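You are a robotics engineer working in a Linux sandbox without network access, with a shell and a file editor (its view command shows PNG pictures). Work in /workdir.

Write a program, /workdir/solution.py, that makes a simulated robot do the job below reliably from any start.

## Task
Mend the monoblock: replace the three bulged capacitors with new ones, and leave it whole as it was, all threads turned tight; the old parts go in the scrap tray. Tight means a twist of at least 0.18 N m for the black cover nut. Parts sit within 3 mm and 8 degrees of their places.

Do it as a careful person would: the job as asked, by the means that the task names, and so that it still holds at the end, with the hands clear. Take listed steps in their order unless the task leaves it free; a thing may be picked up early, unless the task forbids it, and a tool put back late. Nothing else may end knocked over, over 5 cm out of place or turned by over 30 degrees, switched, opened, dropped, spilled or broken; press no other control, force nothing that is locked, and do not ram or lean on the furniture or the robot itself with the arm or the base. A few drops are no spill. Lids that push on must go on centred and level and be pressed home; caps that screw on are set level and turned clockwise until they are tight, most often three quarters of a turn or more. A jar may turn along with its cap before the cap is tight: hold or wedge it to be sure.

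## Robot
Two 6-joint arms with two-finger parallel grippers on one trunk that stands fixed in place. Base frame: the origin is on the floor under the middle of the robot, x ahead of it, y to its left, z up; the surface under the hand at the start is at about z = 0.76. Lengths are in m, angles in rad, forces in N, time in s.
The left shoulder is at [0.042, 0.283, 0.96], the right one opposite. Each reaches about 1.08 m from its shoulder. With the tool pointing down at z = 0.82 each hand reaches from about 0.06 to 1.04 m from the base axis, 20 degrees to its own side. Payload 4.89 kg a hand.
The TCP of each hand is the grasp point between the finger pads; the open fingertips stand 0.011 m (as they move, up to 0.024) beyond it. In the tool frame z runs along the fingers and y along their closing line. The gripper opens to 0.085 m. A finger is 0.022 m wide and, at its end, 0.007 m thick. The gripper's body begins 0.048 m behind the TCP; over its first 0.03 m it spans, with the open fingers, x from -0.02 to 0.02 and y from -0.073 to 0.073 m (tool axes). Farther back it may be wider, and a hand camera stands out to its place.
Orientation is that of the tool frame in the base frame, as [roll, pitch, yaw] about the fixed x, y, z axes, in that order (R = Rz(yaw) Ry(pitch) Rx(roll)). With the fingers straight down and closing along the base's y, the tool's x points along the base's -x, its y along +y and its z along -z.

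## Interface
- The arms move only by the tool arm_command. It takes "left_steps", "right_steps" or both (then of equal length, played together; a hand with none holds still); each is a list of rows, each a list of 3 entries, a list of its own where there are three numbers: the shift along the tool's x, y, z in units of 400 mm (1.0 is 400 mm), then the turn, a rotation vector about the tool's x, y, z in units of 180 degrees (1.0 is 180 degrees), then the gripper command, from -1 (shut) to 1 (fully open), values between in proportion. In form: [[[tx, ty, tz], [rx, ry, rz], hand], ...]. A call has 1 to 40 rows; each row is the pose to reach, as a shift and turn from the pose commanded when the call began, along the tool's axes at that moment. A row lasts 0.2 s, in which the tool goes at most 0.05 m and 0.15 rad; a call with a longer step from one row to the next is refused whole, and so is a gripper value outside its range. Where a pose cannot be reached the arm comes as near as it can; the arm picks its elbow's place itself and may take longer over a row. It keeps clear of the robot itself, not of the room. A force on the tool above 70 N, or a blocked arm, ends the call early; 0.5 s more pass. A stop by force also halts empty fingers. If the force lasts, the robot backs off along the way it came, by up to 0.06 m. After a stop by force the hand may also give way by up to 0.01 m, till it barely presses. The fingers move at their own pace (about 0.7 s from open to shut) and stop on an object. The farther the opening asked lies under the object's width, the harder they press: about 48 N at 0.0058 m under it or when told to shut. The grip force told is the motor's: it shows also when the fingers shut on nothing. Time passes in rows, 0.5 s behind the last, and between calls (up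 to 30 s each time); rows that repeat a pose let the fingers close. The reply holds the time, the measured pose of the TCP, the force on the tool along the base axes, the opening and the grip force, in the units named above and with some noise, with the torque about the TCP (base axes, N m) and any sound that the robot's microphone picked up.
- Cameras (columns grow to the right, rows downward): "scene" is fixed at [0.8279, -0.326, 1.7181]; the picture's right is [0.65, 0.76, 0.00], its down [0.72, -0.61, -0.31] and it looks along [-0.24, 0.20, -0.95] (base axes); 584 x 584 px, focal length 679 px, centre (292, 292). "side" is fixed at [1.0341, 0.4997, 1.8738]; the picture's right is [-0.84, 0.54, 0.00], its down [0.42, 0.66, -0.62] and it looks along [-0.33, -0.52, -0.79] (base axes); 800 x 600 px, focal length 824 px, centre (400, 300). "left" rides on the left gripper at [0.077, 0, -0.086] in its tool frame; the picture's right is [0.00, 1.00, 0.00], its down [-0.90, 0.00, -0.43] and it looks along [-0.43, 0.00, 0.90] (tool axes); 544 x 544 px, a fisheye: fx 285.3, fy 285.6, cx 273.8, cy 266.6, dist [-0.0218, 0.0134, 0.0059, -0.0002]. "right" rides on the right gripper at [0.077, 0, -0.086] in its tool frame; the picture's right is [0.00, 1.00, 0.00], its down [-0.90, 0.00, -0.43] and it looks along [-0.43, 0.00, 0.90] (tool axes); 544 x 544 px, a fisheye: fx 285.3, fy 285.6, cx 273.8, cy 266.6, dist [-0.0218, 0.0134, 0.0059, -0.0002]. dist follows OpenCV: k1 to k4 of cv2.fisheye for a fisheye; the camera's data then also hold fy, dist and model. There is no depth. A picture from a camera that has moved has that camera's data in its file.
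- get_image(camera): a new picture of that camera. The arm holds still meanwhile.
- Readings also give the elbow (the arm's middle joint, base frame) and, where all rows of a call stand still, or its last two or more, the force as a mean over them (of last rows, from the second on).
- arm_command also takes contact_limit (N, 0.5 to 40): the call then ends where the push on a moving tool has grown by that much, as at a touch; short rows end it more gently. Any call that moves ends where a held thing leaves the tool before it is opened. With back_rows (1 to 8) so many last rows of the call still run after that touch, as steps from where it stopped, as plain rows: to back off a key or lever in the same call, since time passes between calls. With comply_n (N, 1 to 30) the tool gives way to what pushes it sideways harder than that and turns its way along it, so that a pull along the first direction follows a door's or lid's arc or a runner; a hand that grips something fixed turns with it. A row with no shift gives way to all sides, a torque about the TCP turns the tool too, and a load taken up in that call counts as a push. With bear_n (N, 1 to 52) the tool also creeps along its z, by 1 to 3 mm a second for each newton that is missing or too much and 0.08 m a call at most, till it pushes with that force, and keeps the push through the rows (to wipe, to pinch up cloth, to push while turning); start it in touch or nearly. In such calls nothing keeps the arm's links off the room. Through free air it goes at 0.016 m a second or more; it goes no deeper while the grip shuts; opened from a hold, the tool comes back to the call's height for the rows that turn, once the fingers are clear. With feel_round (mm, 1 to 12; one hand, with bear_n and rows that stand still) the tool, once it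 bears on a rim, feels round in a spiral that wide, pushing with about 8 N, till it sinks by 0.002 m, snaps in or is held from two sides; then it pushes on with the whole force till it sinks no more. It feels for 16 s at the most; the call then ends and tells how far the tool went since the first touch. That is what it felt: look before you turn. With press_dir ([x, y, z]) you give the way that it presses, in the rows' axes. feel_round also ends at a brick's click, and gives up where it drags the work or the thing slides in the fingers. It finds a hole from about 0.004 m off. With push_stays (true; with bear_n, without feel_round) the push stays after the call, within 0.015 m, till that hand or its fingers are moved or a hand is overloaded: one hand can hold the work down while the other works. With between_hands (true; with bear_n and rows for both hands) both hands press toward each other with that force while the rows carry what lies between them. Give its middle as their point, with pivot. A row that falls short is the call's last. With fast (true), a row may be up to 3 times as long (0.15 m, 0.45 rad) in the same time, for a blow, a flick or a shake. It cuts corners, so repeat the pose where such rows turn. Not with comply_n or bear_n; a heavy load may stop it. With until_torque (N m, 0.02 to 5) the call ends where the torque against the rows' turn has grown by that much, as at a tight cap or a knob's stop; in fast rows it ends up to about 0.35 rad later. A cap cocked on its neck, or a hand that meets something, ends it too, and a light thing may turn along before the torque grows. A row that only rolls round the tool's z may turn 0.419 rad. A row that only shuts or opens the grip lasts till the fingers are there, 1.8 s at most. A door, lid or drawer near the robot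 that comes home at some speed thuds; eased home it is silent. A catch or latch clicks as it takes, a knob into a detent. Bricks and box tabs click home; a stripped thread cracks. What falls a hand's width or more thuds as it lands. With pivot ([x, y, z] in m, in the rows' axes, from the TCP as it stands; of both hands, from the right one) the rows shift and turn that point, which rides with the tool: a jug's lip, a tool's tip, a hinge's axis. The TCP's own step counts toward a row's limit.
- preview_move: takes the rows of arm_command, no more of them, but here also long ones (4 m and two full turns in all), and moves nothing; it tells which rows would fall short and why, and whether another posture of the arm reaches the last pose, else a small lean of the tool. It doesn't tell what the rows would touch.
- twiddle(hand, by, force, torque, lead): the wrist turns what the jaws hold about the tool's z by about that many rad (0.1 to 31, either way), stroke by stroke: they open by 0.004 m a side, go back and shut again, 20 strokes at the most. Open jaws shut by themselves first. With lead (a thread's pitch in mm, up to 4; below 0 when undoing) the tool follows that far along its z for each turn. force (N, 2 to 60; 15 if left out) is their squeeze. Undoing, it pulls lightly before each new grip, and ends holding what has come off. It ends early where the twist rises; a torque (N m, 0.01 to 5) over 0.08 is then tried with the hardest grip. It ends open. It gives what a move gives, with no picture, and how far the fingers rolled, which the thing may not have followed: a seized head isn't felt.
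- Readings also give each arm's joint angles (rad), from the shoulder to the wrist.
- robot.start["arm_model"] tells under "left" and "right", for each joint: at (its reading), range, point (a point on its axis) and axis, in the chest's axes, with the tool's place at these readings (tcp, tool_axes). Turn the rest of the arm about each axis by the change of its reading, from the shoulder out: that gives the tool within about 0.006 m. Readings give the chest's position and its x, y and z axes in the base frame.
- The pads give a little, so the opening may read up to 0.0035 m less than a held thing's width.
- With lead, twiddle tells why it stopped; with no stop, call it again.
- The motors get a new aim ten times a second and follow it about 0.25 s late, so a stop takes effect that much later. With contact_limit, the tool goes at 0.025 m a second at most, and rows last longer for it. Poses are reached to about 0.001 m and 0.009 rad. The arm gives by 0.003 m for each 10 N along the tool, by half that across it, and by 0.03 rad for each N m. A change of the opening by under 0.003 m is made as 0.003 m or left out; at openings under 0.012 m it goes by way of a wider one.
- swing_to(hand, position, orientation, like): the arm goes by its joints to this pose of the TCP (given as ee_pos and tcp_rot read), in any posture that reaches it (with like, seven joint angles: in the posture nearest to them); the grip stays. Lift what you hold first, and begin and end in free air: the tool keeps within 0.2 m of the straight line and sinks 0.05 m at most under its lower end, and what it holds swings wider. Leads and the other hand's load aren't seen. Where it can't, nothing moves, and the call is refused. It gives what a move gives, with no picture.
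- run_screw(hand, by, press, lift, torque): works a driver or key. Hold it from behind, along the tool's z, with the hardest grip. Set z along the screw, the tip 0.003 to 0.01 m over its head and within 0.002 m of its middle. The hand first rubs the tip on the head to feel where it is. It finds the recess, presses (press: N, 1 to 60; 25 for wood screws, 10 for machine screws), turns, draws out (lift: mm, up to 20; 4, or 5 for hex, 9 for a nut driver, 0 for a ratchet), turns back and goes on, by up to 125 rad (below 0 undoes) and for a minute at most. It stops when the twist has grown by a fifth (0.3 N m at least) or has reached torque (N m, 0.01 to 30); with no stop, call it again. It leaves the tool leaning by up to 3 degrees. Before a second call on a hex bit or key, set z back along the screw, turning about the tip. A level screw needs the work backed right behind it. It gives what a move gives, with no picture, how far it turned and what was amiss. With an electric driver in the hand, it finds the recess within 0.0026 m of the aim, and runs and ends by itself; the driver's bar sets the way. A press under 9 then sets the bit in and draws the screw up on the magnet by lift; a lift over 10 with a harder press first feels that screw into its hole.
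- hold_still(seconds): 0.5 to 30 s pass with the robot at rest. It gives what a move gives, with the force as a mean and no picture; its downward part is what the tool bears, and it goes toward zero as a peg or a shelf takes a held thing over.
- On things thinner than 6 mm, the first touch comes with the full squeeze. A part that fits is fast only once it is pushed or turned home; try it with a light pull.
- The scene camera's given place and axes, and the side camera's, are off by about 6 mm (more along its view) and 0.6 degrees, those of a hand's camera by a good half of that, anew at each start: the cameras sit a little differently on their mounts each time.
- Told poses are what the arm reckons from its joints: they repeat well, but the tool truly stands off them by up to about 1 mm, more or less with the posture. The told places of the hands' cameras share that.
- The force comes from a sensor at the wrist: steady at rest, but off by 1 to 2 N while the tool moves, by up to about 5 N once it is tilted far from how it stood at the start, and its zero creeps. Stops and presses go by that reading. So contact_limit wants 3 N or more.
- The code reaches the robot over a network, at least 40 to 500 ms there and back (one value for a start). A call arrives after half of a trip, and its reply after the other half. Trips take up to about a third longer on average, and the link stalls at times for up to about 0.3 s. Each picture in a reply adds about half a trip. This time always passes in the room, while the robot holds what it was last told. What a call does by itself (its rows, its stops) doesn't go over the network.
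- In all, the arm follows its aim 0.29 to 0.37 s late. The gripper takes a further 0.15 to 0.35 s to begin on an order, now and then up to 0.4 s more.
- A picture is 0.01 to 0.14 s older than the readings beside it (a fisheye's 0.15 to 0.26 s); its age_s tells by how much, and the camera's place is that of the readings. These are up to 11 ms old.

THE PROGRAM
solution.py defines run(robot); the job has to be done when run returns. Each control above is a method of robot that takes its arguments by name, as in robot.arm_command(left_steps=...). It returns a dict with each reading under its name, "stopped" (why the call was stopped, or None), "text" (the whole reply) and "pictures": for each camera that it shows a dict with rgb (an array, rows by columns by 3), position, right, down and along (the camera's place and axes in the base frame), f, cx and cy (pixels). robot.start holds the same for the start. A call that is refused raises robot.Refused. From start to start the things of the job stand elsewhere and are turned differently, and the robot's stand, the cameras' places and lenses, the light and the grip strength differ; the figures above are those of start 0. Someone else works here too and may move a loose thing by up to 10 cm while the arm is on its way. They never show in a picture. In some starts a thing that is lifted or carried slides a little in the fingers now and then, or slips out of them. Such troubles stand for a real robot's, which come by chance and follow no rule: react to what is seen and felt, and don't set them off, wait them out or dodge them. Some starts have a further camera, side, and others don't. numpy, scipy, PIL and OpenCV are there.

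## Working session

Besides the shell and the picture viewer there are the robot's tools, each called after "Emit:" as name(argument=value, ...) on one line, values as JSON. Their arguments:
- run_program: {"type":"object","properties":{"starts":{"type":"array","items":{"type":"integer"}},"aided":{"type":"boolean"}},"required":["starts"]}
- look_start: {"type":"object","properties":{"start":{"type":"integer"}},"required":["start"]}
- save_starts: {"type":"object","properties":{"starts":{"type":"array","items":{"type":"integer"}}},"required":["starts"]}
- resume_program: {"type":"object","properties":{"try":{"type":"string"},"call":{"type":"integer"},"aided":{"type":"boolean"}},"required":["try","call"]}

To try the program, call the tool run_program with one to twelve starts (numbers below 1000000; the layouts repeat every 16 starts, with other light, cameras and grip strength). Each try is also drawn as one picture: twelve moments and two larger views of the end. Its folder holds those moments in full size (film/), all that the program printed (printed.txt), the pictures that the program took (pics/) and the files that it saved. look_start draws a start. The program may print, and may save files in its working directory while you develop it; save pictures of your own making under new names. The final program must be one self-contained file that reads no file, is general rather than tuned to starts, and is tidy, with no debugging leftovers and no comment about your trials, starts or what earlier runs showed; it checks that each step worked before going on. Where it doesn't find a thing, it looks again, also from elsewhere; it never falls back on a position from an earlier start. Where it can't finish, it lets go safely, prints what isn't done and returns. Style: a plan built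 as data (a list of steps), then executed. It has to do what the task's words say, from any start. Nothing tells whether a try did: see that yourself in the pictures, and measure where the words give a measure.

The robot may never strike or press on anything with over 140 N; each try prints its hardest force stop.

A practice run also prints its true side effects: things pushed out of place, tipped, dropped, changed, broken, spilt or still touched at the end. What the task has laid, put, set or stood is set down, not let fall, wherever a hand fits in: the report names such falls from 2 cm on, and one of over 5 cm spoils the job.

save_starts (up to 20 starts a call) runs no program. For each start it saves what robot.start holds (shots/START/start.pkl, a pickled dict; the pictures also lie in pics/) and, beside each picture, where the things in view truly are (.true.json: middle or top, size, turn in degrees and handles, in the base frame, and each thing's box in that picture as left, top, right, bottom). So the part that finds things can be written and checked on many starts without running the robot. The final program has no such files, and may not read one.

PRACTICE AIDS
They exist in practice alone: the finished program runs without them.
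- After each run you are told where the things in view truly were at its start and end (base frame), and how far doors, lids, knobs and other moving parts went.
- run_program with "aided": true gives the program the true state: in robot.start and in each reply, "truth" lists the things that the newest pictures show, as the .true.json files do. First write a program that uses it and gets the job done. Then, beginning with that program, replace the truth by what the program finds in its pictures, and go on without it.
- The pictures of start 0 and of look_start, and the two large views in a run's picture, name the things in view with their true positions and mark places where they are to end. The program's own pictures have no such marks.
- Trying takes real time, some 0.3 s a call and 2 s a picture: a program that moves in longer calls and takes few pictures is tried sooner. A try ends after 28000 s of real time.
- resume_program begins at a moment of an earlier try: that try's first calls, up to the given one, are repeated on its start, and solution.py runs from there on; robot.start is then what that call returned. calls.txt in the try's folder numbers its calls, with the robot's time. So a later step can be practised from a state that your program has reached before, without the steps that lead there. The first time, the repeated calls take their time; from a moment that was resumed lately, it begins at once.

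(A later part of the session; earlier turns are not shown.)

```bash
cd /workdir/dev; cat e_things.py
```

```text
# ---------------------------------------------------------------- things

def post(radius, top, x=0.0, y=0.0):
    return radius, radius, top, x, y, radius


def walls(half_x, half_y, top, thick):
    return ([(thick / 2, half_y, top, side * (half_x - thick / 2)) for side in (-1, 1)]
            + [(half_x, thick / 2, top, 0.0, side * (half_y - thick / 2)) for side in (-1, 1)])


STUDS, PEGS, SOCKETS, ROW = (-0.083, 0.083), (-0.068, 0.068), (0.042, 0.0, -0.042), 0.022
CIRCUIT, LID, STUD_TOP, FOAM_TOP = 0.022, 0.076, 0.083, 0.013


class Thing:
    """A thing that stands flat; its frame is at its foot. The first of its looks is what it is sought by."""

    name, looks, shape = "", [], []
    width = grip_height = clear_height = 0.0

    def __init__(self, seat=None):
        self.frame, self.seat, self.mounted = None, seat, seat is not None

    def solids(self):
        return [block(self.frame, *solid) for solid in self.shape]

    def balls(self):
        half_x, half_y, top = self.shape[0][:3]
        size = half_x - 0.002 if self.looks[0].radius else (half_x - 0.002, half_y - 0.002)
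        rim = Prism("", size, 0, count=max(12, int((half_x + half_y) / 0.003))).points
        return np.vstack([np.c_[rim + UP * z, np.full(len(rim), 0.002)] for z in np.linspace(0.002, top, int(top / 0.02) + 2)])

    def middle(self):
        return carry(self.frame, UP * self.looks[0].high)

    def held_looks(self):
        return self.looks

    def drop(self, frame):
        self.frame, self.mounted = flat_pose(*frame[:3, 3], yaw_of(frame)), False

    def refit(self, views, frame, width=0.006):
        return fit(views, self.looks, frame, (0.01, 0.01, 0.001, 0, 0, 0.1), width)

    def search(self, views, room, centre, reach, count=3):
        """Where the pictures show such a thing: frames and matches."""
        levels = {round(z, 4) for z in (room.bench, room.bench + BOARD_HEIGHT, centre[2])}
        return [self.refit(views, seed, 0.01) for level in levels
                for seed in candidates(views, self.looks[0], level, centre, reach, count)]

    def find(self, views, room, centre=None, reach=0.13):
        """Updates its frame from the pictures; tells whether they show it."""
        known = self.frame
        found = self.search(views, room, known[:3, 3] if centre is None else centre, reach)
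        if known is not None:
            frame, match = self.refit(views, known)
            found.append((frame, 1.15 * match))
        rivals = [solid for other in room.things if other is not self and other.frame is not None
                  and other.looks[0].colour == self.looks[0].colour for solid in other.solids()[:1]]
        found = [(frame, match) for frame, match in found
                 if match > GOOD_MATCH and all(outline_distance(rival, frame[:3, 3]) > 0.002 for rival in rivals)]
        if found:
            self.frame = self.steadied(max(found, key=lambda one: one[1])[0], known)
        return bool(found)

    def steadied(self, frame, known):
        """The frame turned by halves to the way the thing was known to face."""
        facing = 0.0 if known is None else yaw_of(known)
        return flat_pose(*frame[:3, 3], facing + wrap(yaw_of(frame) - facing, np.pi))

    def span(self, grasp):
        return self.width

    def grasp(self, yaw, tilt):
        """A tool pose in its frame that takes it from above."""
        return backed(pose(UP * (self.grip_height + 0.006 * abs(tilt)), fingers_down(yaw, tilt)), tip_depth(self.width))

    def grasps(self):
        """The ways to take it, and what each costs."""
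        ways = grid((QUARTER, -QUARTER), (0, 0.1, -0.1, 0.2, -0.2))
        return np.array([self.grasp(yaw, tilt) for yaw, tilt in ways]), 3 * np.abs(ways[:, 1])


class Board(Thing):
    name = "job board"
    looks = [Prism("teal", (0.115, 0.37), 0, BOARD_HEIGHT, count=160)]
    shape = [(0.115, 0.37, BOARD_HEIGHT)]


class Foam(Thing):
    name = "foam strip"

    def __init__(self, half_length):
        super().__init__()
        self.looks = [Prism("pink", (0.015, half_length), 0, FOAM_TOP), Prism("pink", (0.0015, half_length), FOAM_TOP, hole=True)]
        self.shape = [(0.015, half_length, FOAM_TOP)]
        self.slots = np.linspace(0.018 - half_length, half_length - 0.018, int(half_length / 0.01))


class Tray(Thing):
    name = "scrap tray"
    looks = [Prism("yellow", (0.0745, 0.0475), 0, 0.025, count=80)]
    shape = [(0.075, 0.0475, 0.004)] + walls(0.075, 0.0475, 0.025, 0.004)


class Chassis(Thing):
    name = "chassis"
    looks = ([Prism("green", (0.061, 0.096), CIRCUIT + 0.003, count=40)]
             + [Prism("green", 0.016, CIRCUIT, x=ROW, y=y, hole=True) for y in SOCKETS])
    shape = ([(0.065, 0.1, CIRCUIT), (0.065, 0.108, 0.018), (0.016, 0.09, 0.038, -0.043)] + walls(0.065, 0.1, 0.03, 0.004)
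             + [post(0.0045, STUD_TOP, y=y) for y in STUDS] + [post(0.004, 0.062, ROW, y) for y in PEGS])


class Cover(Thing):
    name = "cover"
    looks = [Prism("red", (0.065, 0.1), 0, 0.046, count=80)]
    shape = [(0.065, 0.1, 0.046), (0.006, 0.04, 0.066)] + [(0.013, 0.095, 0.051, x) for x in (-0.051, 0.051)]
    width, grip_height, clear_height = 0.012, 0.051, 0.053


class Bar(Thing):
    name = "hold-down bar"
    looks = [Prism("white", (0.009, 0.076), 0, 0.005, count=80)]
    shape = [(0.009, 0.076, 0.005), (0.004, 0.035, 0.017)]
    width, grip_height, clear_height = 0.008, 0.0072, 0.008


class Nut(Thing):
    name = "cover nut"
    looks = [Prism("black", 0.0118, 0, 0.014)]
    shape = [post(0.012, 0.014)]
    width, grip_height, clear_height = 0.024, 0.004, 0.007

    def grasps(self, tilts=(0.0,)):
        ways = grid(np.arange(12) * np.pi / 6, tilts)
        return np.array([self.grasp(yaw, tilt) for yaw, tilt in ways]), np.abs(ways[:, 1])


def cap_frame(place, pins, across=-UP):
    """A capacitor's frame: z along its pins, x as near as can be to across."""
    y = np.cross(pins, across)
    y = unit(y if np.linalg.norm(y) > 0.1 else np.cross(pins, [1, 0, 0]))
    return pose(place, np.stack([np.cross(y, pins), y, pins], 1))


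def cap_grasp(azimuth, lean, side, along, depth):
    """A tool pose in a capacitor's frame that closes across it; at lean 0 the fingers point the way of the pins."""
    out = heading(azimuth)
    z, x = UP * np.cos(lean) + out * np.sin(lean), side * (out * np.cos(lean) - UP * np.sin(lean))
    return pose(UP * along + z * (depth - tip_depth(Cap.width)), np.stack([x, np.cross(z, x), z], 1))


class Cap(Thing):
    """A capacitor. Its frame is in the middle of its can, with z along the pins and x toward the stripe."""

    RADIUS, HALF, PINS, width = 0.0125, 0.015, 0.007, 0.025

    def __init__(self, colour, seat=None):
        super().__init__(seat)
        self.name = "new capacitor" if colour == "blue" else "bulged capacitor"
        self.looks = [Prism(colour, self.RADIUS, -self.HALF, self.HALF, count=32)]
        self.face = Prism(colour, 0.0085, -self.HALF, hole=True, count=24)
        self.sure = 0.0

    @property
    def standing(self):
        return self.frame[2, 2] < -0.9

    def solids(self):
        upright = abs(self.frame[2, 2])
        flat = np.sqrt(max(0.0, 1 - upright ** 2))
        frame = flat_pose(*self.frame[:3, 3], float(bearing(self.frame[:3, 2])))
        top = self.HALF * upright + self.RADIUS * flat + self.PINS * max(0.0, self.frame[2, 2])
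        return [block(frame, self.HALF * flat + self.RADIUS * upright, self.RADIUS, top, rounding=self.RADIUS * upright)]

    def balls(self):
        rim = heading(np.arange(10) * np.pi / 5) * (self.RADIUS - 0.003)
        points = np.vstack([rim + UP * z for z in (-0.012, 0, 0.012)] + [UP * (self.HALF + self.PINS - 0.003)])
        return np.c_[points, np.full(len(points), 0.003)]

    def middle(self):
        return self.frame[:3, 3]

    def held_looks(self):
        return self.looks + [self.face]

    def drop(self, frame):
        self.frame, self.mounted = frame, False

    def refit(self, views, frame, width=0.006):
        return fit(views, self.looks, frame, (0.005, 0.005, 0.005, 0.3, 0.3, 0), width)

    def search(self, views, room, centre, reach, count=3):
        blob, found, tried = Prism(self.looks[0].colour, 0.0135, 0), [], []
        for seed in [s for rise in (0.016, 0.036) for s in candidates(views, blob, room.bench + rise, centre, reach, count)]:
            near = [view for view in views if room.in_sight(view, seed[:3, 3])]
            near = sorted(near, key=lambda view: np.linalg.norm(view.eye - seed[:3, 3]))[:5]
            place = fit(near, self.looks, seed, (0.01, 0.01, 0.015, 0, 0, 0), 0.012)[0][:3, 3]
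            if len(near) > 1 and 0 < place[2] - room.bench < 0.08 and all(np.linalg.norm(place - p) > 0.008 for p in tried):
                tried.append(place)
                ways = [UP] + list(heading(np.arange(4) * np.pi / 4))
                found.append(max((self.refit(near, cap_frame(place, way)) for way in ways), key=lambda one: one[1]))
        found.sort(key=lambda one: -one[1])
        return [one for k, one in enumerate(found) if all(apart(one[0], better) > 0.018 for better, _ in found[:k])]

    def steadied(self, frame, known):
        return frame

    def side_grasps(self, leans, sides, alongs, depths):
        """Ways to take it across the can, from no flatter than the gripper allows, and what each costs."""
        ways = grid(np.arange(24) * np.pi / 12, leans, sides, alongs, depths)
        grasps = np.array([cap_grasp(*way) for way in ways])
        tools = self.frame @ grasps
        cant, steep = np.abs(tools[:, 2, 1]), -tools[:, 2, 2]
        costs = 1.5 * cant + 0.3 * (1 - steep) + 15 * np.abs(ways[:, 3] - alongs[0]) + 250 * np.abs(ways[:, 4] - depths[0])
        good = (cant < 0.52) & (steep > 0.6)
        return grasps[good], costs[good]

    def top_grasps(self):
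        return self.side_grasps((0, 0.06, 0.12, 0.2), (1, -1), (0.007,), (0,))

    def slanted_grasps(self):
        """Ways to take it so that it can be stood on its pins."""
        return self.side_grasps((0.91, 0.82), (1,), (0, -0.002), (0.005, 0.004))

    def end_grasps(self):
        """Ways to take it by its two ends, above the pins."""
        ways = grid((0, 0.26, -0.26, 0.52, -0.52), (1, -1))
        frames = [pose(heading(turn) * -(0.0068 + tip_depth(2 * self.HALF)), np.stack(
            [side * np.cross(UP, heading(turn)), side * UP, heading(turn)], 1)) for turn, side in ways]
        return np.array(frames), 0.7 + np.abs(ways[:, 0])

    def grasps(self):
        """Ways to take it so that it can be laid on its side."""
        grasps, costs = self.side_grasps(QUARTER + np.arange(-4, 5) * 0.2, (1, -1), (0, 0.005, -0.005), (0.006, 0.0035, 0.0015))
        if abs(self.frame[2, 2]) > 0.3:
            return grasps, costs
        return tuple(np.concatenate(both) for both in zip((grasps, costs), self.end_grasps()))

    def span(self, grasp):
        return 2 * self.HALF if abs(grasp[2, 1]) > 0.7 else self.width

    def read_ends(self, views, room):
        """Points its frame along the pins: the other end has a bare metal disc. Levels it where it lies or stands."""
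        place, pins = self.frame[:3, 3], self.frame[:3, 2]
        views = [view for view in views if room.in_sight(view, place)]
        if abs(pins[2]) < 0.2 or abs(pins[2]) > 0.99:
            pins = unit(pins * [1, 1, 0]) if abs(pins[2]) < 0.2 else UP
            slack = (0.002, 0.002, 0.002, 0, 0, 0.1 * (pins[2] == 0))
            self.frame = fit(views, self.looks, cap_frame(place, pins), slack, 0.002, np.eye(3))[0]
        ring, evidence = heading(np.arange(24) * np.pi / 12), 0.0
        for view in views:
            eye = carry(inverse(self.frame), view.eye)
            end = UP * np.sign(eye[2]) * self.HALF
            points, square = carry(self.frame, np.vstack([ring * 0.0107, ring * 0.005]) + end), abs(unit(eye - end)[2])
            if square > 0.25 and view.sample(view.usable, points).all():
                outer, inner = np.median(view.sample(shade(view, self.looks[0].colour), points).reshape(2, -1), 1)
                evidence -= np.sign(eye[2]) * square * np.clip(outer, 0, 1) * (0.6 - inner / max(outer, 0.1))
        self.frame, self.sure = cap_frame(self.frame[:3, 3], self.frame[:3, 2] * (1 if evidence >= 0 else -1)), abs(evidence)

    def read_stripe(self, views, frame):
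        """The frame turned so that its x points at the white mark on the top, or None if that doesn't show."""
        angles = np.radians(np.arange(360))
        points = carry(frame, np.vstack([heading(angles) * r for r in (0.0098, 0.0105, 0.0112)]) - UP * self.HALF)
        total, weight = np.zeros(360), np.zeros(360)
        for view in views:
            square = -unit(carry(inverse(frame), view.eye))[2]
            blue = view.sample(shade(view, "blue"), points).reshape(3, -1).mean(0)
            if square > 0.3 and np.median(blue) > 0.25:
                seen = square * view.sample(view.usable, points).reshape(3, -1).min(0)
                total, weight = total + seen * np.clip(1 - blue / np.median(blue), -0.2, 1), weight + seen
        pale, offset = total / (weight + 0.05), np.abs(wrap(angles))
        kernel = (offset < 0.45) / np.mean(offset < 0.45) - ((offset > 0.6) & (offset < 1.0)) / np.mean((offset > 0.6) & (offset < 1.0))
        score = np.array([pale @ np.roll(kernel, k) for k in range(360)]) / 360
        if score.max() < 0.4:
            return None
        offset = wrap(angles - angles[np.argmax(score)])
        mark = np.clip(2 * pale - 0.5, 0, 1) * (np.abs(offset) < 0.8)
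        return frame @ flat_pose(0, 0, 0, angles[np.argmax(score)] + mark @ offset / mark.sum())
```

```bash
cd /workdir/dev; cat f_skills.py h_run.py dbg.py; cat tmp/env.py
```

```text
# ---------------------------------------------------------------- handling

class Worker:
    """Both arms at the bench: going, looking, picking up and setting down."""

    def __init__(self, robot, things):
        self.link = Link(robot)
        self.hands = self.right, self.left = Hand(self.link, "right"), Hand(self.link, "left")
        self.room = Room(0.76, things)
        self.pressing = None
        self.dice = np.random.default_rng(0)

    def other(self, hand):
        return self.left if hand is self.right else self.right

    def park(self, hand):
        place = pose((0.5, np.sign(hand.chain.base[1]) * 0.45, self.room.bench + 0.29), fingers_down())
        if apart(hand.aim, place) > 0.02:
            self.go(hand, place, alone=False)

    def go(self, hand, goal, alone=True):
        if alone:
            self.park(self.other(hand))
        if np.linalg.norm(hand.aim[:3, 3] - hand.now[:3, 3]) > 0.002 and abs(hand.push) < 3:
            hand.aim = pose(hand.now[:3, 3], hand.aim[:3, :3])
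        if stopped := hand.play(route(self.room, hand, goal)):
            raise Trouble(f"the {hand.side} arm was stopped on its way: {stopped}")

    def circle(self, hand, point, rise):
        """Pictures of a point from three sides."""
        if not hand.held:
            hand.opening = 0.085
        above = pose(point + UP * rise, fingers_down(hand.facing(point)))
        for _ in range(30):
            above = hand.chain.within_reach(above, 0.006)
            tools = [swivelled(above, above[:3, 3], turn) for turn in np.linspace(-2, 2, 11)]
            if self.room.clearance(tools, hand.balls()).min() > 0.012:
                break
            above = shifted(above, UP * 0.008)
        if np.linalg.norm(turn_between(hand.aim, tools[0])) > np.linalg.norm(turn_between(hand.aim, tools[-1])):
            tools.reverse()
        self.go(hand, tools[0])
        views = [hand.look()]
        for part in (tools[1:6], tools[6:]):
            hand.play(part + part[-1:])
            views.append(hand.look())
        return views

    def locate(self, hand, thing, spot=None, rise=0.05):
        """Finds a thing from close by, above a spot of it; from higher up if it is not where it was."""
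        higher = 0.0
        for _ in range(6):
            known = thing.frame
            views = self.circle(hand, thing.middle() if spot is None else carry(known, spot), rise + higher)
            if not thing.find(views, self.room, reach=0.13 + higher):
                higher += 0.07
            elif higher or apart(known, thing.frame) > 0.02:
                higher = 0.0
            else:
                return views
            if higher > 0.15:
                break
        raise Trouble(f"the {thing.name} is not to be seen")

    def unmoved(self, thing, view):
        frame, match = fit([view], thing.looks, thing.frame, (0.005, 0.005, 0.0005, 0, 0, 0.05), 0.006, np.eye(3))
        return match > 0.6 * GOOD_MATCH and apart(frame, thing.frame) < 0.003

    def choose(self, hands, thing, grasps, costs, sequel=None):
        """The cheapest clear way to take a thing, for which the sequel finds a way on: hand, grasp, opening."""
        options = []
        spans = np.array([thing.span(grasp) for grasp in grasps])
        for rank, hand in enumerate(hands):
            for span in np.unique(spans):
                for play, cost in ((0.013, 0.0), (0.005, 0.25)):
                    k = np.flatnonzero(spans == span)
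                    tools = thing.frame @ grasps[k]
                    gaps = self.room.leeway(hand, tools, span + play, [thing], thing.clear_height + 0.016)
                    prices = (costs[k] + cost + 0.5 * rank + 120 * np.maximum(0.004 - gaps, 0)
                              + 0.03 * np.abs(hand.chain.joints(tools)[0][:, 5]) + 0.1 * self.dice.random(len(k)))
                    options += [(price, hand, grasps[i], span + play) for price, i, gap in zip(prices, k, gaps) if gap > 0.0003]
        for _, hand, grasp, opening in sorted(options, key=lambda option: option[0])[:40]:
            if sequel is None or sequel(hand, grasp):
                return hand, grasp, opening
        return None

    def hover(self, hand, thing, grasp, opening):
        """Goes before a thing and makes sure that it is still there."""
        hand.opening = opening
        self.go(hand, backed(thing.frame @ grasp, HOVER))
        if not self.unmoved(thing, hand.look()):
            raise Trouble(f"the {thing.name} is no longer where it was")

    def take_hold(self, hand, thing, grasp):
        """From hovering: goes in, gently, and shuts the fingers on the thing."""
        target, span = thing.frame @ grasp, thing.span(grasp)
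        tips = UP * tip_depth(span)
        hand.settle(backed(target, HOVER), tips, 0.0008)
        blocked = hand.shift(target[:3, 2] * (HOVER - 0.022), 0.01, contact_limit=5)
        if not blocked:
            hand.settle(backed(target, 0.022), tips, 0.0004)
            blocked = hand.feel(target[:3, 2] * 0.022, 0.003)
        if blocked:
            if (target[:3, 3] - hand.now[:3, 3]) @ target[:3, 2] > 0.0025:
                raise Trouble(f"something is in the fingers' way to the {thing.name}")
            hand.shift(UP * 0.001)
        if abs(hand.grip(max(span - 0.007, 0)) - span + 0.0005) > 0.0028:
            raise Trouble(f"the fingers did not close on the {thing.name}")
        hand.hold = inverse(grasp)
        hand.hold[[0, 2], 3] = (inverse(hand.now) @ thing.frame)[[0, 2], 3]

    def lift(self, hand, thing, by, limit=15, step=0.004):
        hand.held, hand.held_width, thing.frame, thing.mounted = thing, hand.width, None, False
        if hand.shift(UP * by, step, contact_limit=limit):
            raise Trouble(f"the {thing.name} does not come free")

    def pick(self, hand, thing, grasp, opening):
        self.hover(hand, thing, grasp, opening)
        self.take_hold(hand, thing, grasp)
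        self.lift(hand, thing, thing.clear_height + 0.012)

    def check_hold(self, hand, view):
        """Measures how the held thing sits in the fingers."""
        slack = (0.003, 0.0002, 0.0015, 0.003, 0.04, 0.003)
        frame, match = fit([view], hand.held.held_looks(), view.tool @ hand.hold, slack, 0.006, view.tool[:3, :3])
        if match > GOOD_MATCH:
            hand.hold = inverse(view.tool) @ frame
        return match > GOOD_MATCH

    def bring(self, hand, frame, above):
        """Carries the held thing to above a frame, and looks there."""
        self.go(hand, hand.chain.within_reach(shifted(frame @ inverse(hand.hold), UP * above), 0.002))
        view = hand.look()
        self.check_hold(hand, view)
        return view

    def lower(self, hand, frame, clear=0.0):
        """Lowers the held thing to a frame till it bears. Returns how far above the frame that was."""
        target = frame @ inverse(hand.hold)
        near = shifted(target, UP * (clear + 0.005))
        hand.slide(shifted(near, (hand.aim[:3, 3] - near[:3, 3]) * [0, 0, 1]))
        if not hand.slide(near, 0.005, contact_limit=5):
            hand.settle(near, hand.hold[:3, 3])
            hand.feel(-UP * (clear + 0.013), 0.0015, 3.0)
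        return (hand.now @ hand.hold)[2, 3] - frame[2, 3]

    def release(self, hand, frame, play=0.012):
        """Opens the fingers and draws them back."""
        thing, hand.held = hand.held, None
        thing.frame = frame
        hand.slide(pose(hand.now[:3, 3], hand.aim[:3, :3]))
        hand.grip(hand.width + play)
        hand.slide(hand.chain.within_reach(backed(hand.aim, HOVER), 0.002), 0.014)

    def set_aside(self, hand, frames, costs, sequel=None):
        """Sets the held thing down at the cheapest of these frames that the hand gets to."""
        thing, order = hand.held, np.argsort(costs)
        tools = frames[order] @ inverse(hand.hold)
        order = order[hand.chain.joints(pose(UP * 0.08) @ tools)[1] > 0.012]
        for batch in np.array_split(order[:1500], 15):
            gaps = self.room.leeway(hand, pose(UP * 0.004) @ frames[batch] @ inverse(hand.hold), hand.width + 0.02)
            for frame in frames[batch[gaps > 0.004]]:
                if sequel is None or sequel(frame):
                    self.bring(hand, frame, 0.025)
                    if abs(self.lower(hand, frame)) < 0.005:
                        return self.release(hand, frame)
                    hand.shift(UP * 0.025)
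                    break
        raise Trouble(f"there is no free place for the {thing.name}")


def plan(job):
    """The job as a list of steps: what each does, and the call that does it."""
    return [
        ("find the monoblock", job.glance),
        ("look the bench over", job.survey),
        *[("unscrew a cover nut", job.unscrew, nut) for nut in job.nuts],
        ("lift off the cover", job.take_off, job.cover),
        ("lift off the hold-down bar", job.take_off, job.bar),
        ("put the hold-down bar back", job.put_back, job.bar),
        ("put the cover back", job.put_back, job.cover),
        *[("screw a cover nut tight", job.screw_on, nut) for nut in job.nuts[::-1]],
        ("take the hands clear", job.withdraw),
    ]


def carry_out(job, name, action, *things):
    """Tries a step a few times, letting go in between. Tells whether it worked."""
    for _ in range(5):
        try:
            action(*things)
            return True
        except Trouble as trouble:
            print(f"{name}: {trouble}")
        try:
            job.let_go()
        except Trouble as trouble:
            print(f"letting go: {trouble}")
    return False


def run(robot):
    job = Job(robot)
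    steps = plan(job)
    while steps and carry_out(job, *steps[0]):
        steps.pop(0)
    if steps:
        carry_out(job, "take the hands clear", job.withdraw)
        print("Not done:", "; ".join(name for name, *_ in steps))
    else:
        print("The monoblock is mended.")


import pickle, time, traceback, builtins, io, copyreg
np.set_printoptions(precision=4, suppress=True, linewidth=200)
LOG = open('log.txt', 'w', buffering=1)
def log(*a, **k): builtins.print(*a, file=LOG, **k)
def print(*a): log('!!', *a); builtins.print(*a)
_call = Link.call
TRUTH = [[]]
COUNT = [0]
def _logged(self, name, **a):
    r = _call(self, name, **a)
    COUNT[0] += 1
    if r.get('truth'): TRUTH[0] = r['truth']
    if name == 'get_image':
        d = dict(r); d['read'] = {k: v for k, v in self.last.items() if k not in ('pictures', 'truth', 'arm_model')}
        d['pictures'] = {c: dict(p, rgb=None) for c, p in r['pictures'].items()}
        d['jpg'] = cv2.imencode('.png', np.asarray(r['pictures'][a['camera']]['rgb']))[1]
        job = JOB[0]
        if job:
            d['mount'] = {h.side: h.mount for h in job.hands}
            d['frames'] = [(t.name, t.frame) for t in job.room.things]
            d['hold'] = {h.side: (h.held.name, h.hold) for h in job.hands if h.held}
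        pickle.dump(d, open('v%04d.pkl' % COUNT[0], 'wb'))
        log('   [%d] pic %s' % (COUNT[0], a['camera']))
    else:
        s = a.get('hand') or ('left' if 'left_steps' in a else 'right')
        extra = [l[:150] for l in r['text'].split('\n') if not l.startswith(('stops so far', 'left_', 'right_', 't:', 'chest', 'right joints', 'left joints'))]
        opt = {k: v for k, v in a.items() if not k.endswith('steps') and k not in ('hand', 'press_dir')}
        log('   [%d] %.1f %s n%d' % (COUNT[0], r['t'], s[0].upper(), len(a.get(s + '_steps', []))), *['%.4f' % x for x in r[s + '_ee_pos']], 'y%.3f' % wrap(r[s + '_tcp_rot'][2] + np.pi), 'F', *r[s + '_force'], 'Tz', r[s + '_ft_torque'][2],
            'w', r[s + '_grip_width'], r[s + '_grip_force'], opt or '', extra or '')
    return r
Link.call = _logged
JOB = [None]
def show(x):
    if isinstance(x, np.ndarray) and x.shape == (4, 4): return '<%.4f %.4f %.4f y%.1f z%s>' % (*x[:3, 3], np.degrees(yaw_of(x)), x[:3, 2].round(2))
    if isinstance(x, Thing): return x.name + (show(x.frame) if x.frame is not None else '')
    if isinstance(x, Hand): return x.side
    if isinstance(x, View): return 'view'
    if isinstance(x, (list, tuple)): return '(' + ' '.join(show(y) for y in x[:4]) + ')'
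    if isinstance(x, (float, np.floating)): return '%.4f' % x
    if isinstance(x, np.ndarray): return str(x) if x.size < 5 else 'arr'
    return 'fn' if callable(x) else str(x)
def traced(cls, *names):
    for n in names:
        if hasattr(cls, n):
            def make(f, n=n):
                def g(self, *a, **k):
                    t0 = time.process_time()
                    r = f(self, *a, **k)
                    log('  ', n, *[show(x) for x in a if not isinstance(x, (list, View))][:3], '->', show(r), ('cpu %.1f' % (time.process_time() - t0)) if n in ('choose', 'brace') else '')
                    return r
                return g
            setattr(cls, n, make(getattr(cls, n)))
traced(Worker, 'locate', 'choose', 'lower', 'unmoved')
traced(Job, 'holds_fast', 'nut_work', 'brace')
_fit = fit
LAST = [0]
def fit(*a, **k):
    r = _fit(*a, **k); LAST[0] = r[1]; return r
_ch = Worker.check_hold
def _ch2(self, hand, view):
    old = hand.hold.copy(); r = _ch(self, hand, view)
    log('   hold', hand.held.name, 'match %.2f' % LAST[0], 'shift', ((hand.hold - old)[:3, 3] * 1000).round(2), 'turn', np.degrees(turn_between(old, hand.hold)).round(2)); return r
Worker.check_hold = _ch2
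class _P(pickle.Pickler):
    def persistent_id(self, o):
        if isinstance(o, Link): return 'link'
        if isinstance(o, type) and globals().get(o.__name__) is o: return o.__name__
        if isinstance(o, Prism): return None
_carry_out = carry_out
STEP = [0]
def carry_out(job, name, *a):
    JOB[0] = job
    log('== step', STEP[0], name, 'call', COUNT[0])
    for v in job.views: v.layers = {}
    views = job.views
    job.views = []
    for v in views:
        w = View.__new__(View); w.__dict__ = dict(v.__dict__, rgb=cv2.imencode('.png', v.rgb.astype(np.uint8))[1]); job.views.append(w)
    with open('state%02d.pkl' % STEP[0], 'wb') as f: _P(f).dump((COUNT[0], job))
    job.views = views
    STEP[0] += 1
    if STEP[0] > STOP: return False
    try: return _carry_out(job, name, *a)
    except Exception:
        log(traceback.format_exc()); builtins.print(traceback.format_exc()[-600:]); return False
def restore(data, link):
    class U(pickle.Unpickler):
        def persistent_load(self, i): return link if i == 'link' else globals()[i]
    n, job = U(io.BytesIO(data)).load()
    for v in job.views: v.rgb = cv2.imdecode(v.rgb, 1).astype(np.float32)
    return n, job
RESUME, STOP = None, 99
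def run(robot):
    if RESUME:
        COUNT[0], job = restore(open(RESUME[0], 'rb').read(), Link(robot)); STEP[0] = RESUME[1]
    else: job = Job(robot)
    steps = plan(job)[STEP[0]:]
    while steps and carry_out(job, *steps[0]): steps.pop(0)
    print('LEFT', len(steps), 't', job.link.last['t'])cat: tmp/env.py: No such file or directory
```

```bash
cd /workdir/dev; cat g_job.py
```

```text
# ---------------------------------------------------------------- the job

SURVEY = [(-0.14, 0.27, 0.27, 0.0, 0.0), (-0.19, 0.13, 0.22, 0.1, -0.5), (-0.12, 0.03, 0.27, 0.8, 0.1),
          (-0.03, 0.27, 0.22, 1.4, -0.45), (0.0, 0.12, 0.29, 1.7, 0.45), (0.11, 0.04, 0.26, 2.8, 0.5),
          (0.10, 0.24, 0.25, 2.7, 0.1), (-0.02, 0.42, 0.25, 2.0, -0.1)]
LEAD = 0.001 / (2 * np.pi)
TIGHT = 0.28


class Job(Worker):
    def __init__(self, robot):
        self.board, self.tray, self.foams = Board(), Tray(), [Foam(0.065), Foam(0.03)]
        self.chassis, self.cover, self.bar = Chassis(pose()), Cover(pose(UP * 0.03)), Bar(pose((ROW, 0, 0.054)))
        self.nuts = [Nut(pose((0, y, LID))) for y in STUDS]
        self.bulged = [Cap("brown", cap_frame((ROW, y, CIRCUIT + Cap.HALF), -UP)) for y in SOCKETS]
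        self.spares, self.views = [], []
        super().__init__(robot, [self.board, self.tray, self.chassis, self.cover, self.bar] + self.foams + self.nuts + self.bulged)

    # ---- finding things

    def follow(self, body):
        """Puts all that is mounted where this part of the monoblock says."""
        base = body.frame @ inverse(body.seat)
        for thing in self.room.things:
            if thing.mounted:
                thing.frame = base @ thing.seat

    def find_monoblock(self, hand, spot, rise=0.05):
        """Finds it from above a spot of the chassis."""
        body = self.cover if self.cover.mounted else self.chassis
        views = self.locate(hand, body, carry(inverse(body.seat), spot), rise)
        self.follow(body)
        return views

    def glance(self):
        """A first, rough place of the monoblock, from the fixed cameras."""
        names = [name for name in ("scene", "side") if name in self.link.robot.start["pictures"]]
        views = [View(self.link.call("get_image", camera=name)["pictures"][name]) for name in names]
        views += [hand.look() for hand in self.hands]
        seeds = candidates(views, self.cover.looks[0], self.room.bench + 0.042, (0.75, 0), (0.3, 0.45), 1)
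        if not seeds:
            for hand in self.hands:
                self.park(hand)
            raise Trouble("the monoblock is not to be seen")
        self.cover.frame = self.cover.steadied(seeds[0], None)
        self.follow(self.cover)

    def survey(self):
        """Pictures from all round with both hands: they calibrate the cameras and show where everything is."""
        room, sets, middle = self.room, [], self.chassis.frame @ pose(self.dice.normal(0, 0.005, 3))
        for hand in (self.left, self.right):
            side, views = np.sign(hand.chain.base[1]), []
            hand.opening = 0.085
            for x, y, z, yaw, tilt in SURVEY:
                axes = fingers_down(-side * yaw, tilt)
                tool = pose(carry(middle, (x, side * y, z)) - axes @ hand.camera[:3, 3], axes)
                self.go(hand, hand.chain.within_reach(tool, 0.01))
                views.append(hand.look())
            sets.append((hand, views, *calibrate(views, room.bench + 0.005)))
        room.bench, self.views = np.mean([level for *_, level in sets]), []
        for hand, views, mount, level in sets:
            hand.mount = shifted(mount, unit(np.mean([view.told[2, :3] for view in views], 0)) * (room.bench - level))
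            for view in views:
                view.frame = view.told @ hand.mount
            self.views += views
        middle = self.chassis.frame[:3, 3] * [1, 1, 0] + UP * room.bench
        wanted = [(self.cover, 0.042, 0.15), (self.board, 0, 0.2)] + [(thing, 0, (0.25, 0.5)) for thing in [self.tray] + self.foams]
        for thing in room.things:
            thing.frame = None
        for thing, height, reach in wanted:
            if not thing.find(self.views, room, middle + UP * height, reach):
                self.glance()
                raise Trouble(f"the {thing.name} is not to be seen")
        self.follow(self.cover)
        self.note_spares(self.views)

    def note_spares(self, views):
        """Lists the loose new capacitors anew, and maps the clutter around them."""
        room = self.room
        room.things[:] = [thing for thing in room.things if thing not in self.spares]
        fitted = [thing for thing in room.things if isinstance(thing, Cap) and thing.mounted and thing not in self.bulged]
        found = Cap("blue").search(views, room, self.board.frame[:3, 3] + [0.06, 0, 0], (0.22, 0.5), 12)
        self.spares = []
        for frame, match in found:
            if match > GOOD_MATCH + 0.05 and all(apart(frame, cap.frame) > 0.015 for cap in fitted):
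                self.spares.append(Cap("blue"))
                self.spares[-1].frame = frame
                self.spares[-1].read_ends(views, room)
        room.things += self.spares
        room.map(self.views, self.board, self.spares)

    # ---- putting parts by

    def put_by(self, hand, taker=None):
        """Sets the held part down on bare ground, out of the way; within the taker's reach if one is named."""
        thing, now = hand.held, hand.now @ hand.hold
        big = thing is self.cover
        turns = yaw_of(now) + vec(0, QUARTER, -QUARTER) if thing in (self.cover, self.bar) else np.arange(4) * QUARTER
        frames = self.room.free_spots(thing, turns, 0.012)
        places, outline = frames[:, :3, 3], thing.balls()[::3, :3]
        costs = np.linalg.norm(places - now[:3, 3], axis=1) + 0.03 * np.abs(wrap(bearing(frames[:, :3, 0]) - yaw_of(now)))
        for other in self.spares + self.foams + [self.chassis, self.tray]:
            gap = outline_distance(other.solids()[0], carry(frames, outline)).min(1)
            wish = (0.16 if other in self.spares else 0.09) if big else 0.06 if other in self.spares else 0.025
            costs += 4 * np.maximum(wish - gap, 0)
        if taker:
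            costs += 10 * np.maximum(np.linalg.norm((places - taker.chain.base)[:, :2], axis=1) - 0.87, 0)
        self.set_aside(hand, frames, costs)
        if not self.unmoved(thing, hand.look()):
            self.locate(hand, thing)

    def fetch(self, hand, thing, **how):
        """Finds a loose part and picks it up; the other hand brings it nearer if need be."""
        for _ in range(3):
            nearest = min(self.hands, key=lambda one: np.linalg.norm(thing.middle() - one.chain.base) - 0.15 * (one is hand))
            self.locate(nearest, thing)
            if plan := self.choose([hand], thing, *thing.grasps(**how)):
                return self.pick(hand, thing, *plan[1:])
            if plan := self.choose([self.other(hand)], thing, *thing.grasps()):
                self.pick(plan[0], thing, *plan[1:])
                self.put_by(plan[0], hand)
        raise Trouble(f"the {thing.name} lies where the hands cannot take it")

    def hand_for(self, thing, frame):
        """The hand that can best work with a part at a frame."""
        grasps, costs = thing.grasps()
        for limit in np.unique(costs):
            for hand in (self.left, self.right):
                if (hand.chain.joints(pose(UP * (thing.clear_height + 0.03)) @ frame @ grasps[costs <= limit])[1] > 0.004).any():
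                    return hand
        raise Trouble(f"the {thing.name} is out of reach")

    def take_off(self, thing):
        """Lifts the cover or the bar off the monoblock."""
        hand = self.hand_for(thing, thing.frame)
        self.locate(hand, thing, rise=0.06)
        if thing.mounted:
            if thing is self.bar and carry(inverse(self.chassis.frame), thing.middle())[0] < 0:
                self.turn_about()
            self.follow(thing)
        if outline_distance(self.chassis.solids()[0], carry(thing.frame, thing.balls()[:, :3])).min() < 0.003:
            if not (plan := self.choose([hand], thing, *thing.grasps())):
                raise Trouble(f"the {thing.name} cannot be gripped")
            self.pick(hand, thing, *plan[1:])
            self.put_by(hand)

    def turn_about(self):
        """The sockets have turned out to be on the chassis's other side."""
        half_turn = flat_pose(0, 0, 0, np.pi)
        self.bar.frame = self.bar.frame @ half_turn
        for thing in [self.cover] + self.nuts:
            thing.seat = half_turn @ thing.seat

    def put_back(self, thing):
        """Sets the bar on its pegs or the cover on its studs."""
        hand = self.hand_for(thing, self.chassis.frame @ thing.seat)
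        self.find_monoblock(hand, carry(thing.seat, (0, 0, 0)) * [1, 1, 0] + UP * CIRCUIT, 0.1)
        self.fetch(hand, thing)
        for attempt in range(4):
            view = self.bring(hand, self.chassis.frame @ thing.seat, thing.clear_height + 0.016)
            seat = self.chassis.frame @ thing.seat
            high = self.lower(hand, seat, thing.clear_height)
            if high > 0.003 and attempt:
                hand.feel_round(10, 4)
                high = (hand.now @ hand.hold)[2, 3] - seat[2, 3]
            if high < 0.003:
                self.release(hand, seat)
                thing.mounted = True
                return
            hand.shift(UP * (thing.clear_height + 0.016 - high))
        raise Trouble(f"the {thing.name} does not go down into its place")

    # ---- nuts

    def nut_work(self, nut):
        """Who turns a nut on its stud, how far the tool leans for that, and half the angle of a stroke."""
        frame = self.chassis.frame @ nut.seat
        for tilt, half in ((0.0, 2.8), (-0.1, 1.0), (-0.2, 1.0)):
            for hand in sorted(self.hands, key=lambda one: np.linalg.norm(frame[:3, 3] - one.chain.base)):
                tools = [self.nut_pose(hand, nut, frame, tilt, turn) for turn in np.linspace(-half, half, 15)]
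                if (self.room.leeway(hand, tools, 0.034, [nut, self.cover, self.chassis]) > 0).all():
                    return hand, tilt, half
        raise Trouble("a cover nut is out of reach")

    def nut_pose(self, hand, nut, frame, tilt, turn):
        return flat_pose(*frame[:3, 3]) @ nut.grasp(hand.facing(frame[:3, 3]) + turn, tilt)

    def wind(self, hand, nut, angle, lead=LEAD, step=0.4, **options):
        """Turns the tool about the nut's axis, following the thread. Returns why it stopped early, or None."""
        start, before = hand.aim, hand.now
        upright = start[2, 2] < -0.9995
        centre = carry(start, (0, 0, 0) if upright else hand.hold[:3, 3])
        turns = np.linspace(0, angle, int(abs(angle) / (step if upright else min(step, 0.14))) + 2)[1:]
        stopped = hand.play([shifted(swivelled(start, centre, turn), UP * lead * turn) for turn in turns], **options)
        if nut.frame is not None:
            nut.frame = shifted(nut.frame, UP * lead * (angle + wrap(yaw_of(hand.now) - yaw_of(before) - angle)))
        return stopped

    def regrip(self, hand, nut, angle):
        hand.grip(nut.width + 0.009)
        self.wind(hand, nut, angle, 0.0)
        if abs(hand.grip(nut.width - 0.007) - nut.width) > 0.003:
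            raise Trouble("the fingers have lost the cover nut")

    def holds_fast(self, hand, by=0.0025):
        """A light pull at what the fingers grip."""
        hand.play([hand.aim] * 2)
        before, start = hand.push, hand.aim
        hand.shift(UP * by, rest=2)
        if before - hand.push < 2.0 or hand.push > self.unladen - 1.0:
            return False
        hand.slide(start)
        return True

    def grip_nut(self, nut, sense):
        """Takes hold of a nut on its stud, at the start of a stroke in that sense."""
        hand, tilt, half = self.nut_work(nut)
        views = self.find_monoblock(hand, carry(nut.seat, UP * 0.014), 0.04)
        frame, match = fit(views, nut.looks, nut.frame, (0.003, 0.003, 0.004, 0, 0, 0))
        if match < GOOD_MATCH:
            nut.mounted = False
            raise Trouble("a cover nut is not on its stud")
        nut.frame = frame
        grasp = inverse(frame) @ self.nut_pose(hand, nut, frame, tilt, -sense * half)
        self.hover(hand, nut, grasp, nut.width + 0.011)
        self.unladen = hand.push
        self.take_hold(hand, nut, grasp)
        return hand, half

    def unscrew(self, nut):
        if not nut.mounted:
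            hand = self.nut_work(nut)[0]
            self.fetch(hand, nut)
            return self.put_by(hand)
        hand, half = self.grip_nut(nut, 1)
        for _ in range(int(80 / (2 * half))):
            if self.wind(hand, nut, 2 * half):
                raise Trouble("a cover nut does not turn")
            if not self.holds_fast(hand):
                self.lift(hand, nut, 0.012)
                return self.put_by(hand)
            self.regrip(hand, nut, -2 * half)
        raise Trouble("a cover nut does not come off")

    def start_thread(self, nut):
        """Sets a nut level on its stud and turns it till the thread has taken. Keeps hold of it."""
        hand, tilt, half = self.nut_work(nut)
        self.find_monoblock(hand, carry(nut.seat, UP * nut.clear_height), 0.045)
        self.fetch(hand, nut, tilts=(tilt,))
        for attempt in range(5):
            top = self.chassis.frame @ nut.seat @ pose(UP * nut.clear_height)
            top = pose(top[:3, 3] + vec(self.dice.normal(0, 0.0005 * attempt, 2), 0),
                       (self.nut_pose(hand, nut, top, tilt, half) @ hand.hold)[:3, :3])
            top = flat_pose(*top[:3, 3], yaw_of(top))
            view = self.bring(hand, top, 0.025)
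            self.unladen = hand.push
            if not self.unmoved(self.cover, view):
                self.find_monoblock(hand, carry(nut.seat, UP * nut.clear_height), 0.06)
                continue
            if abs(self.lower(hand, top)) < 0.004:
                self.wind(hand, nut, -2 * half)
                if self.holds_fast(hand):
                    hand.held, nut.mounted, nut.frame = None, True, flat_pose(*(hand.now @ hand.hold)[:3, 3])
                    return hand, half
            hand.shift(UP * 0.015)
        raise Trouble("a cover nut does not take its thread")

    def screw_on(self, nut):
        if nut.mounted:
            hand, half = self.grip_nut(nut, -1)
        else:
            hand, half = self.start_thread(nut)
            self.regrip(hand, nut, 2 * half)
        for _ in range(int(80 / (2 * half))):
            start = yaw_of(hand.aim)
            if self.wind(hand, nut, -2 * half, until_torque=0.12):
                break
            self.regrip(hand, nut, 2 * half)
        hand.grip(nut.width + 0.009)
        self.wind(hand, nut, (start - yaw_of(hand.aim) + 0.2) % (2 * np.pi) - 0.2, 0.0)
        hand.play([hand.aim] * 3)
        free = hand.twist
        hand.grip(nut.width - 0.007)
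        self.wind(hand, nut, -1.6, step=0.03, until_torque=TIGHT)
        hand.play([hand.aim] * 3)
        twist, high = hand.twist - free, nut.frame[2, 3] - (self.chassis.frame @ nut.seat)[2, 3]
        hand.grip(nut.width + 0.011)
        hand.slide(backed(hand.aim, 0.025), 0.014)
        if twist < 0.21 or high > 0.003:
            raise Trouble("a cover nut is not tight on the cover")

    # ---- after trouble

    def let_go(self):
        """Brings both hands into free air, empty."""
        for hand in self.hands:
            if hand.held:
                hand.shift(UP * 0.01, contact_limit=15)
                self.put_by(hand)
            elif self.room.clearance([hand.now], hand.balls())[0] < 0.02:
                hand.aim = hand.now
                hand.grip(min(hand.width + 0.008, 0.085))
                hand.slide(hand.chain.within_reach(backed(hand.aim, 0.03)), 0.005, contact_limit=15)

    def withdraw(self):
        for hand in self.hands:
            self.park(hand)
```

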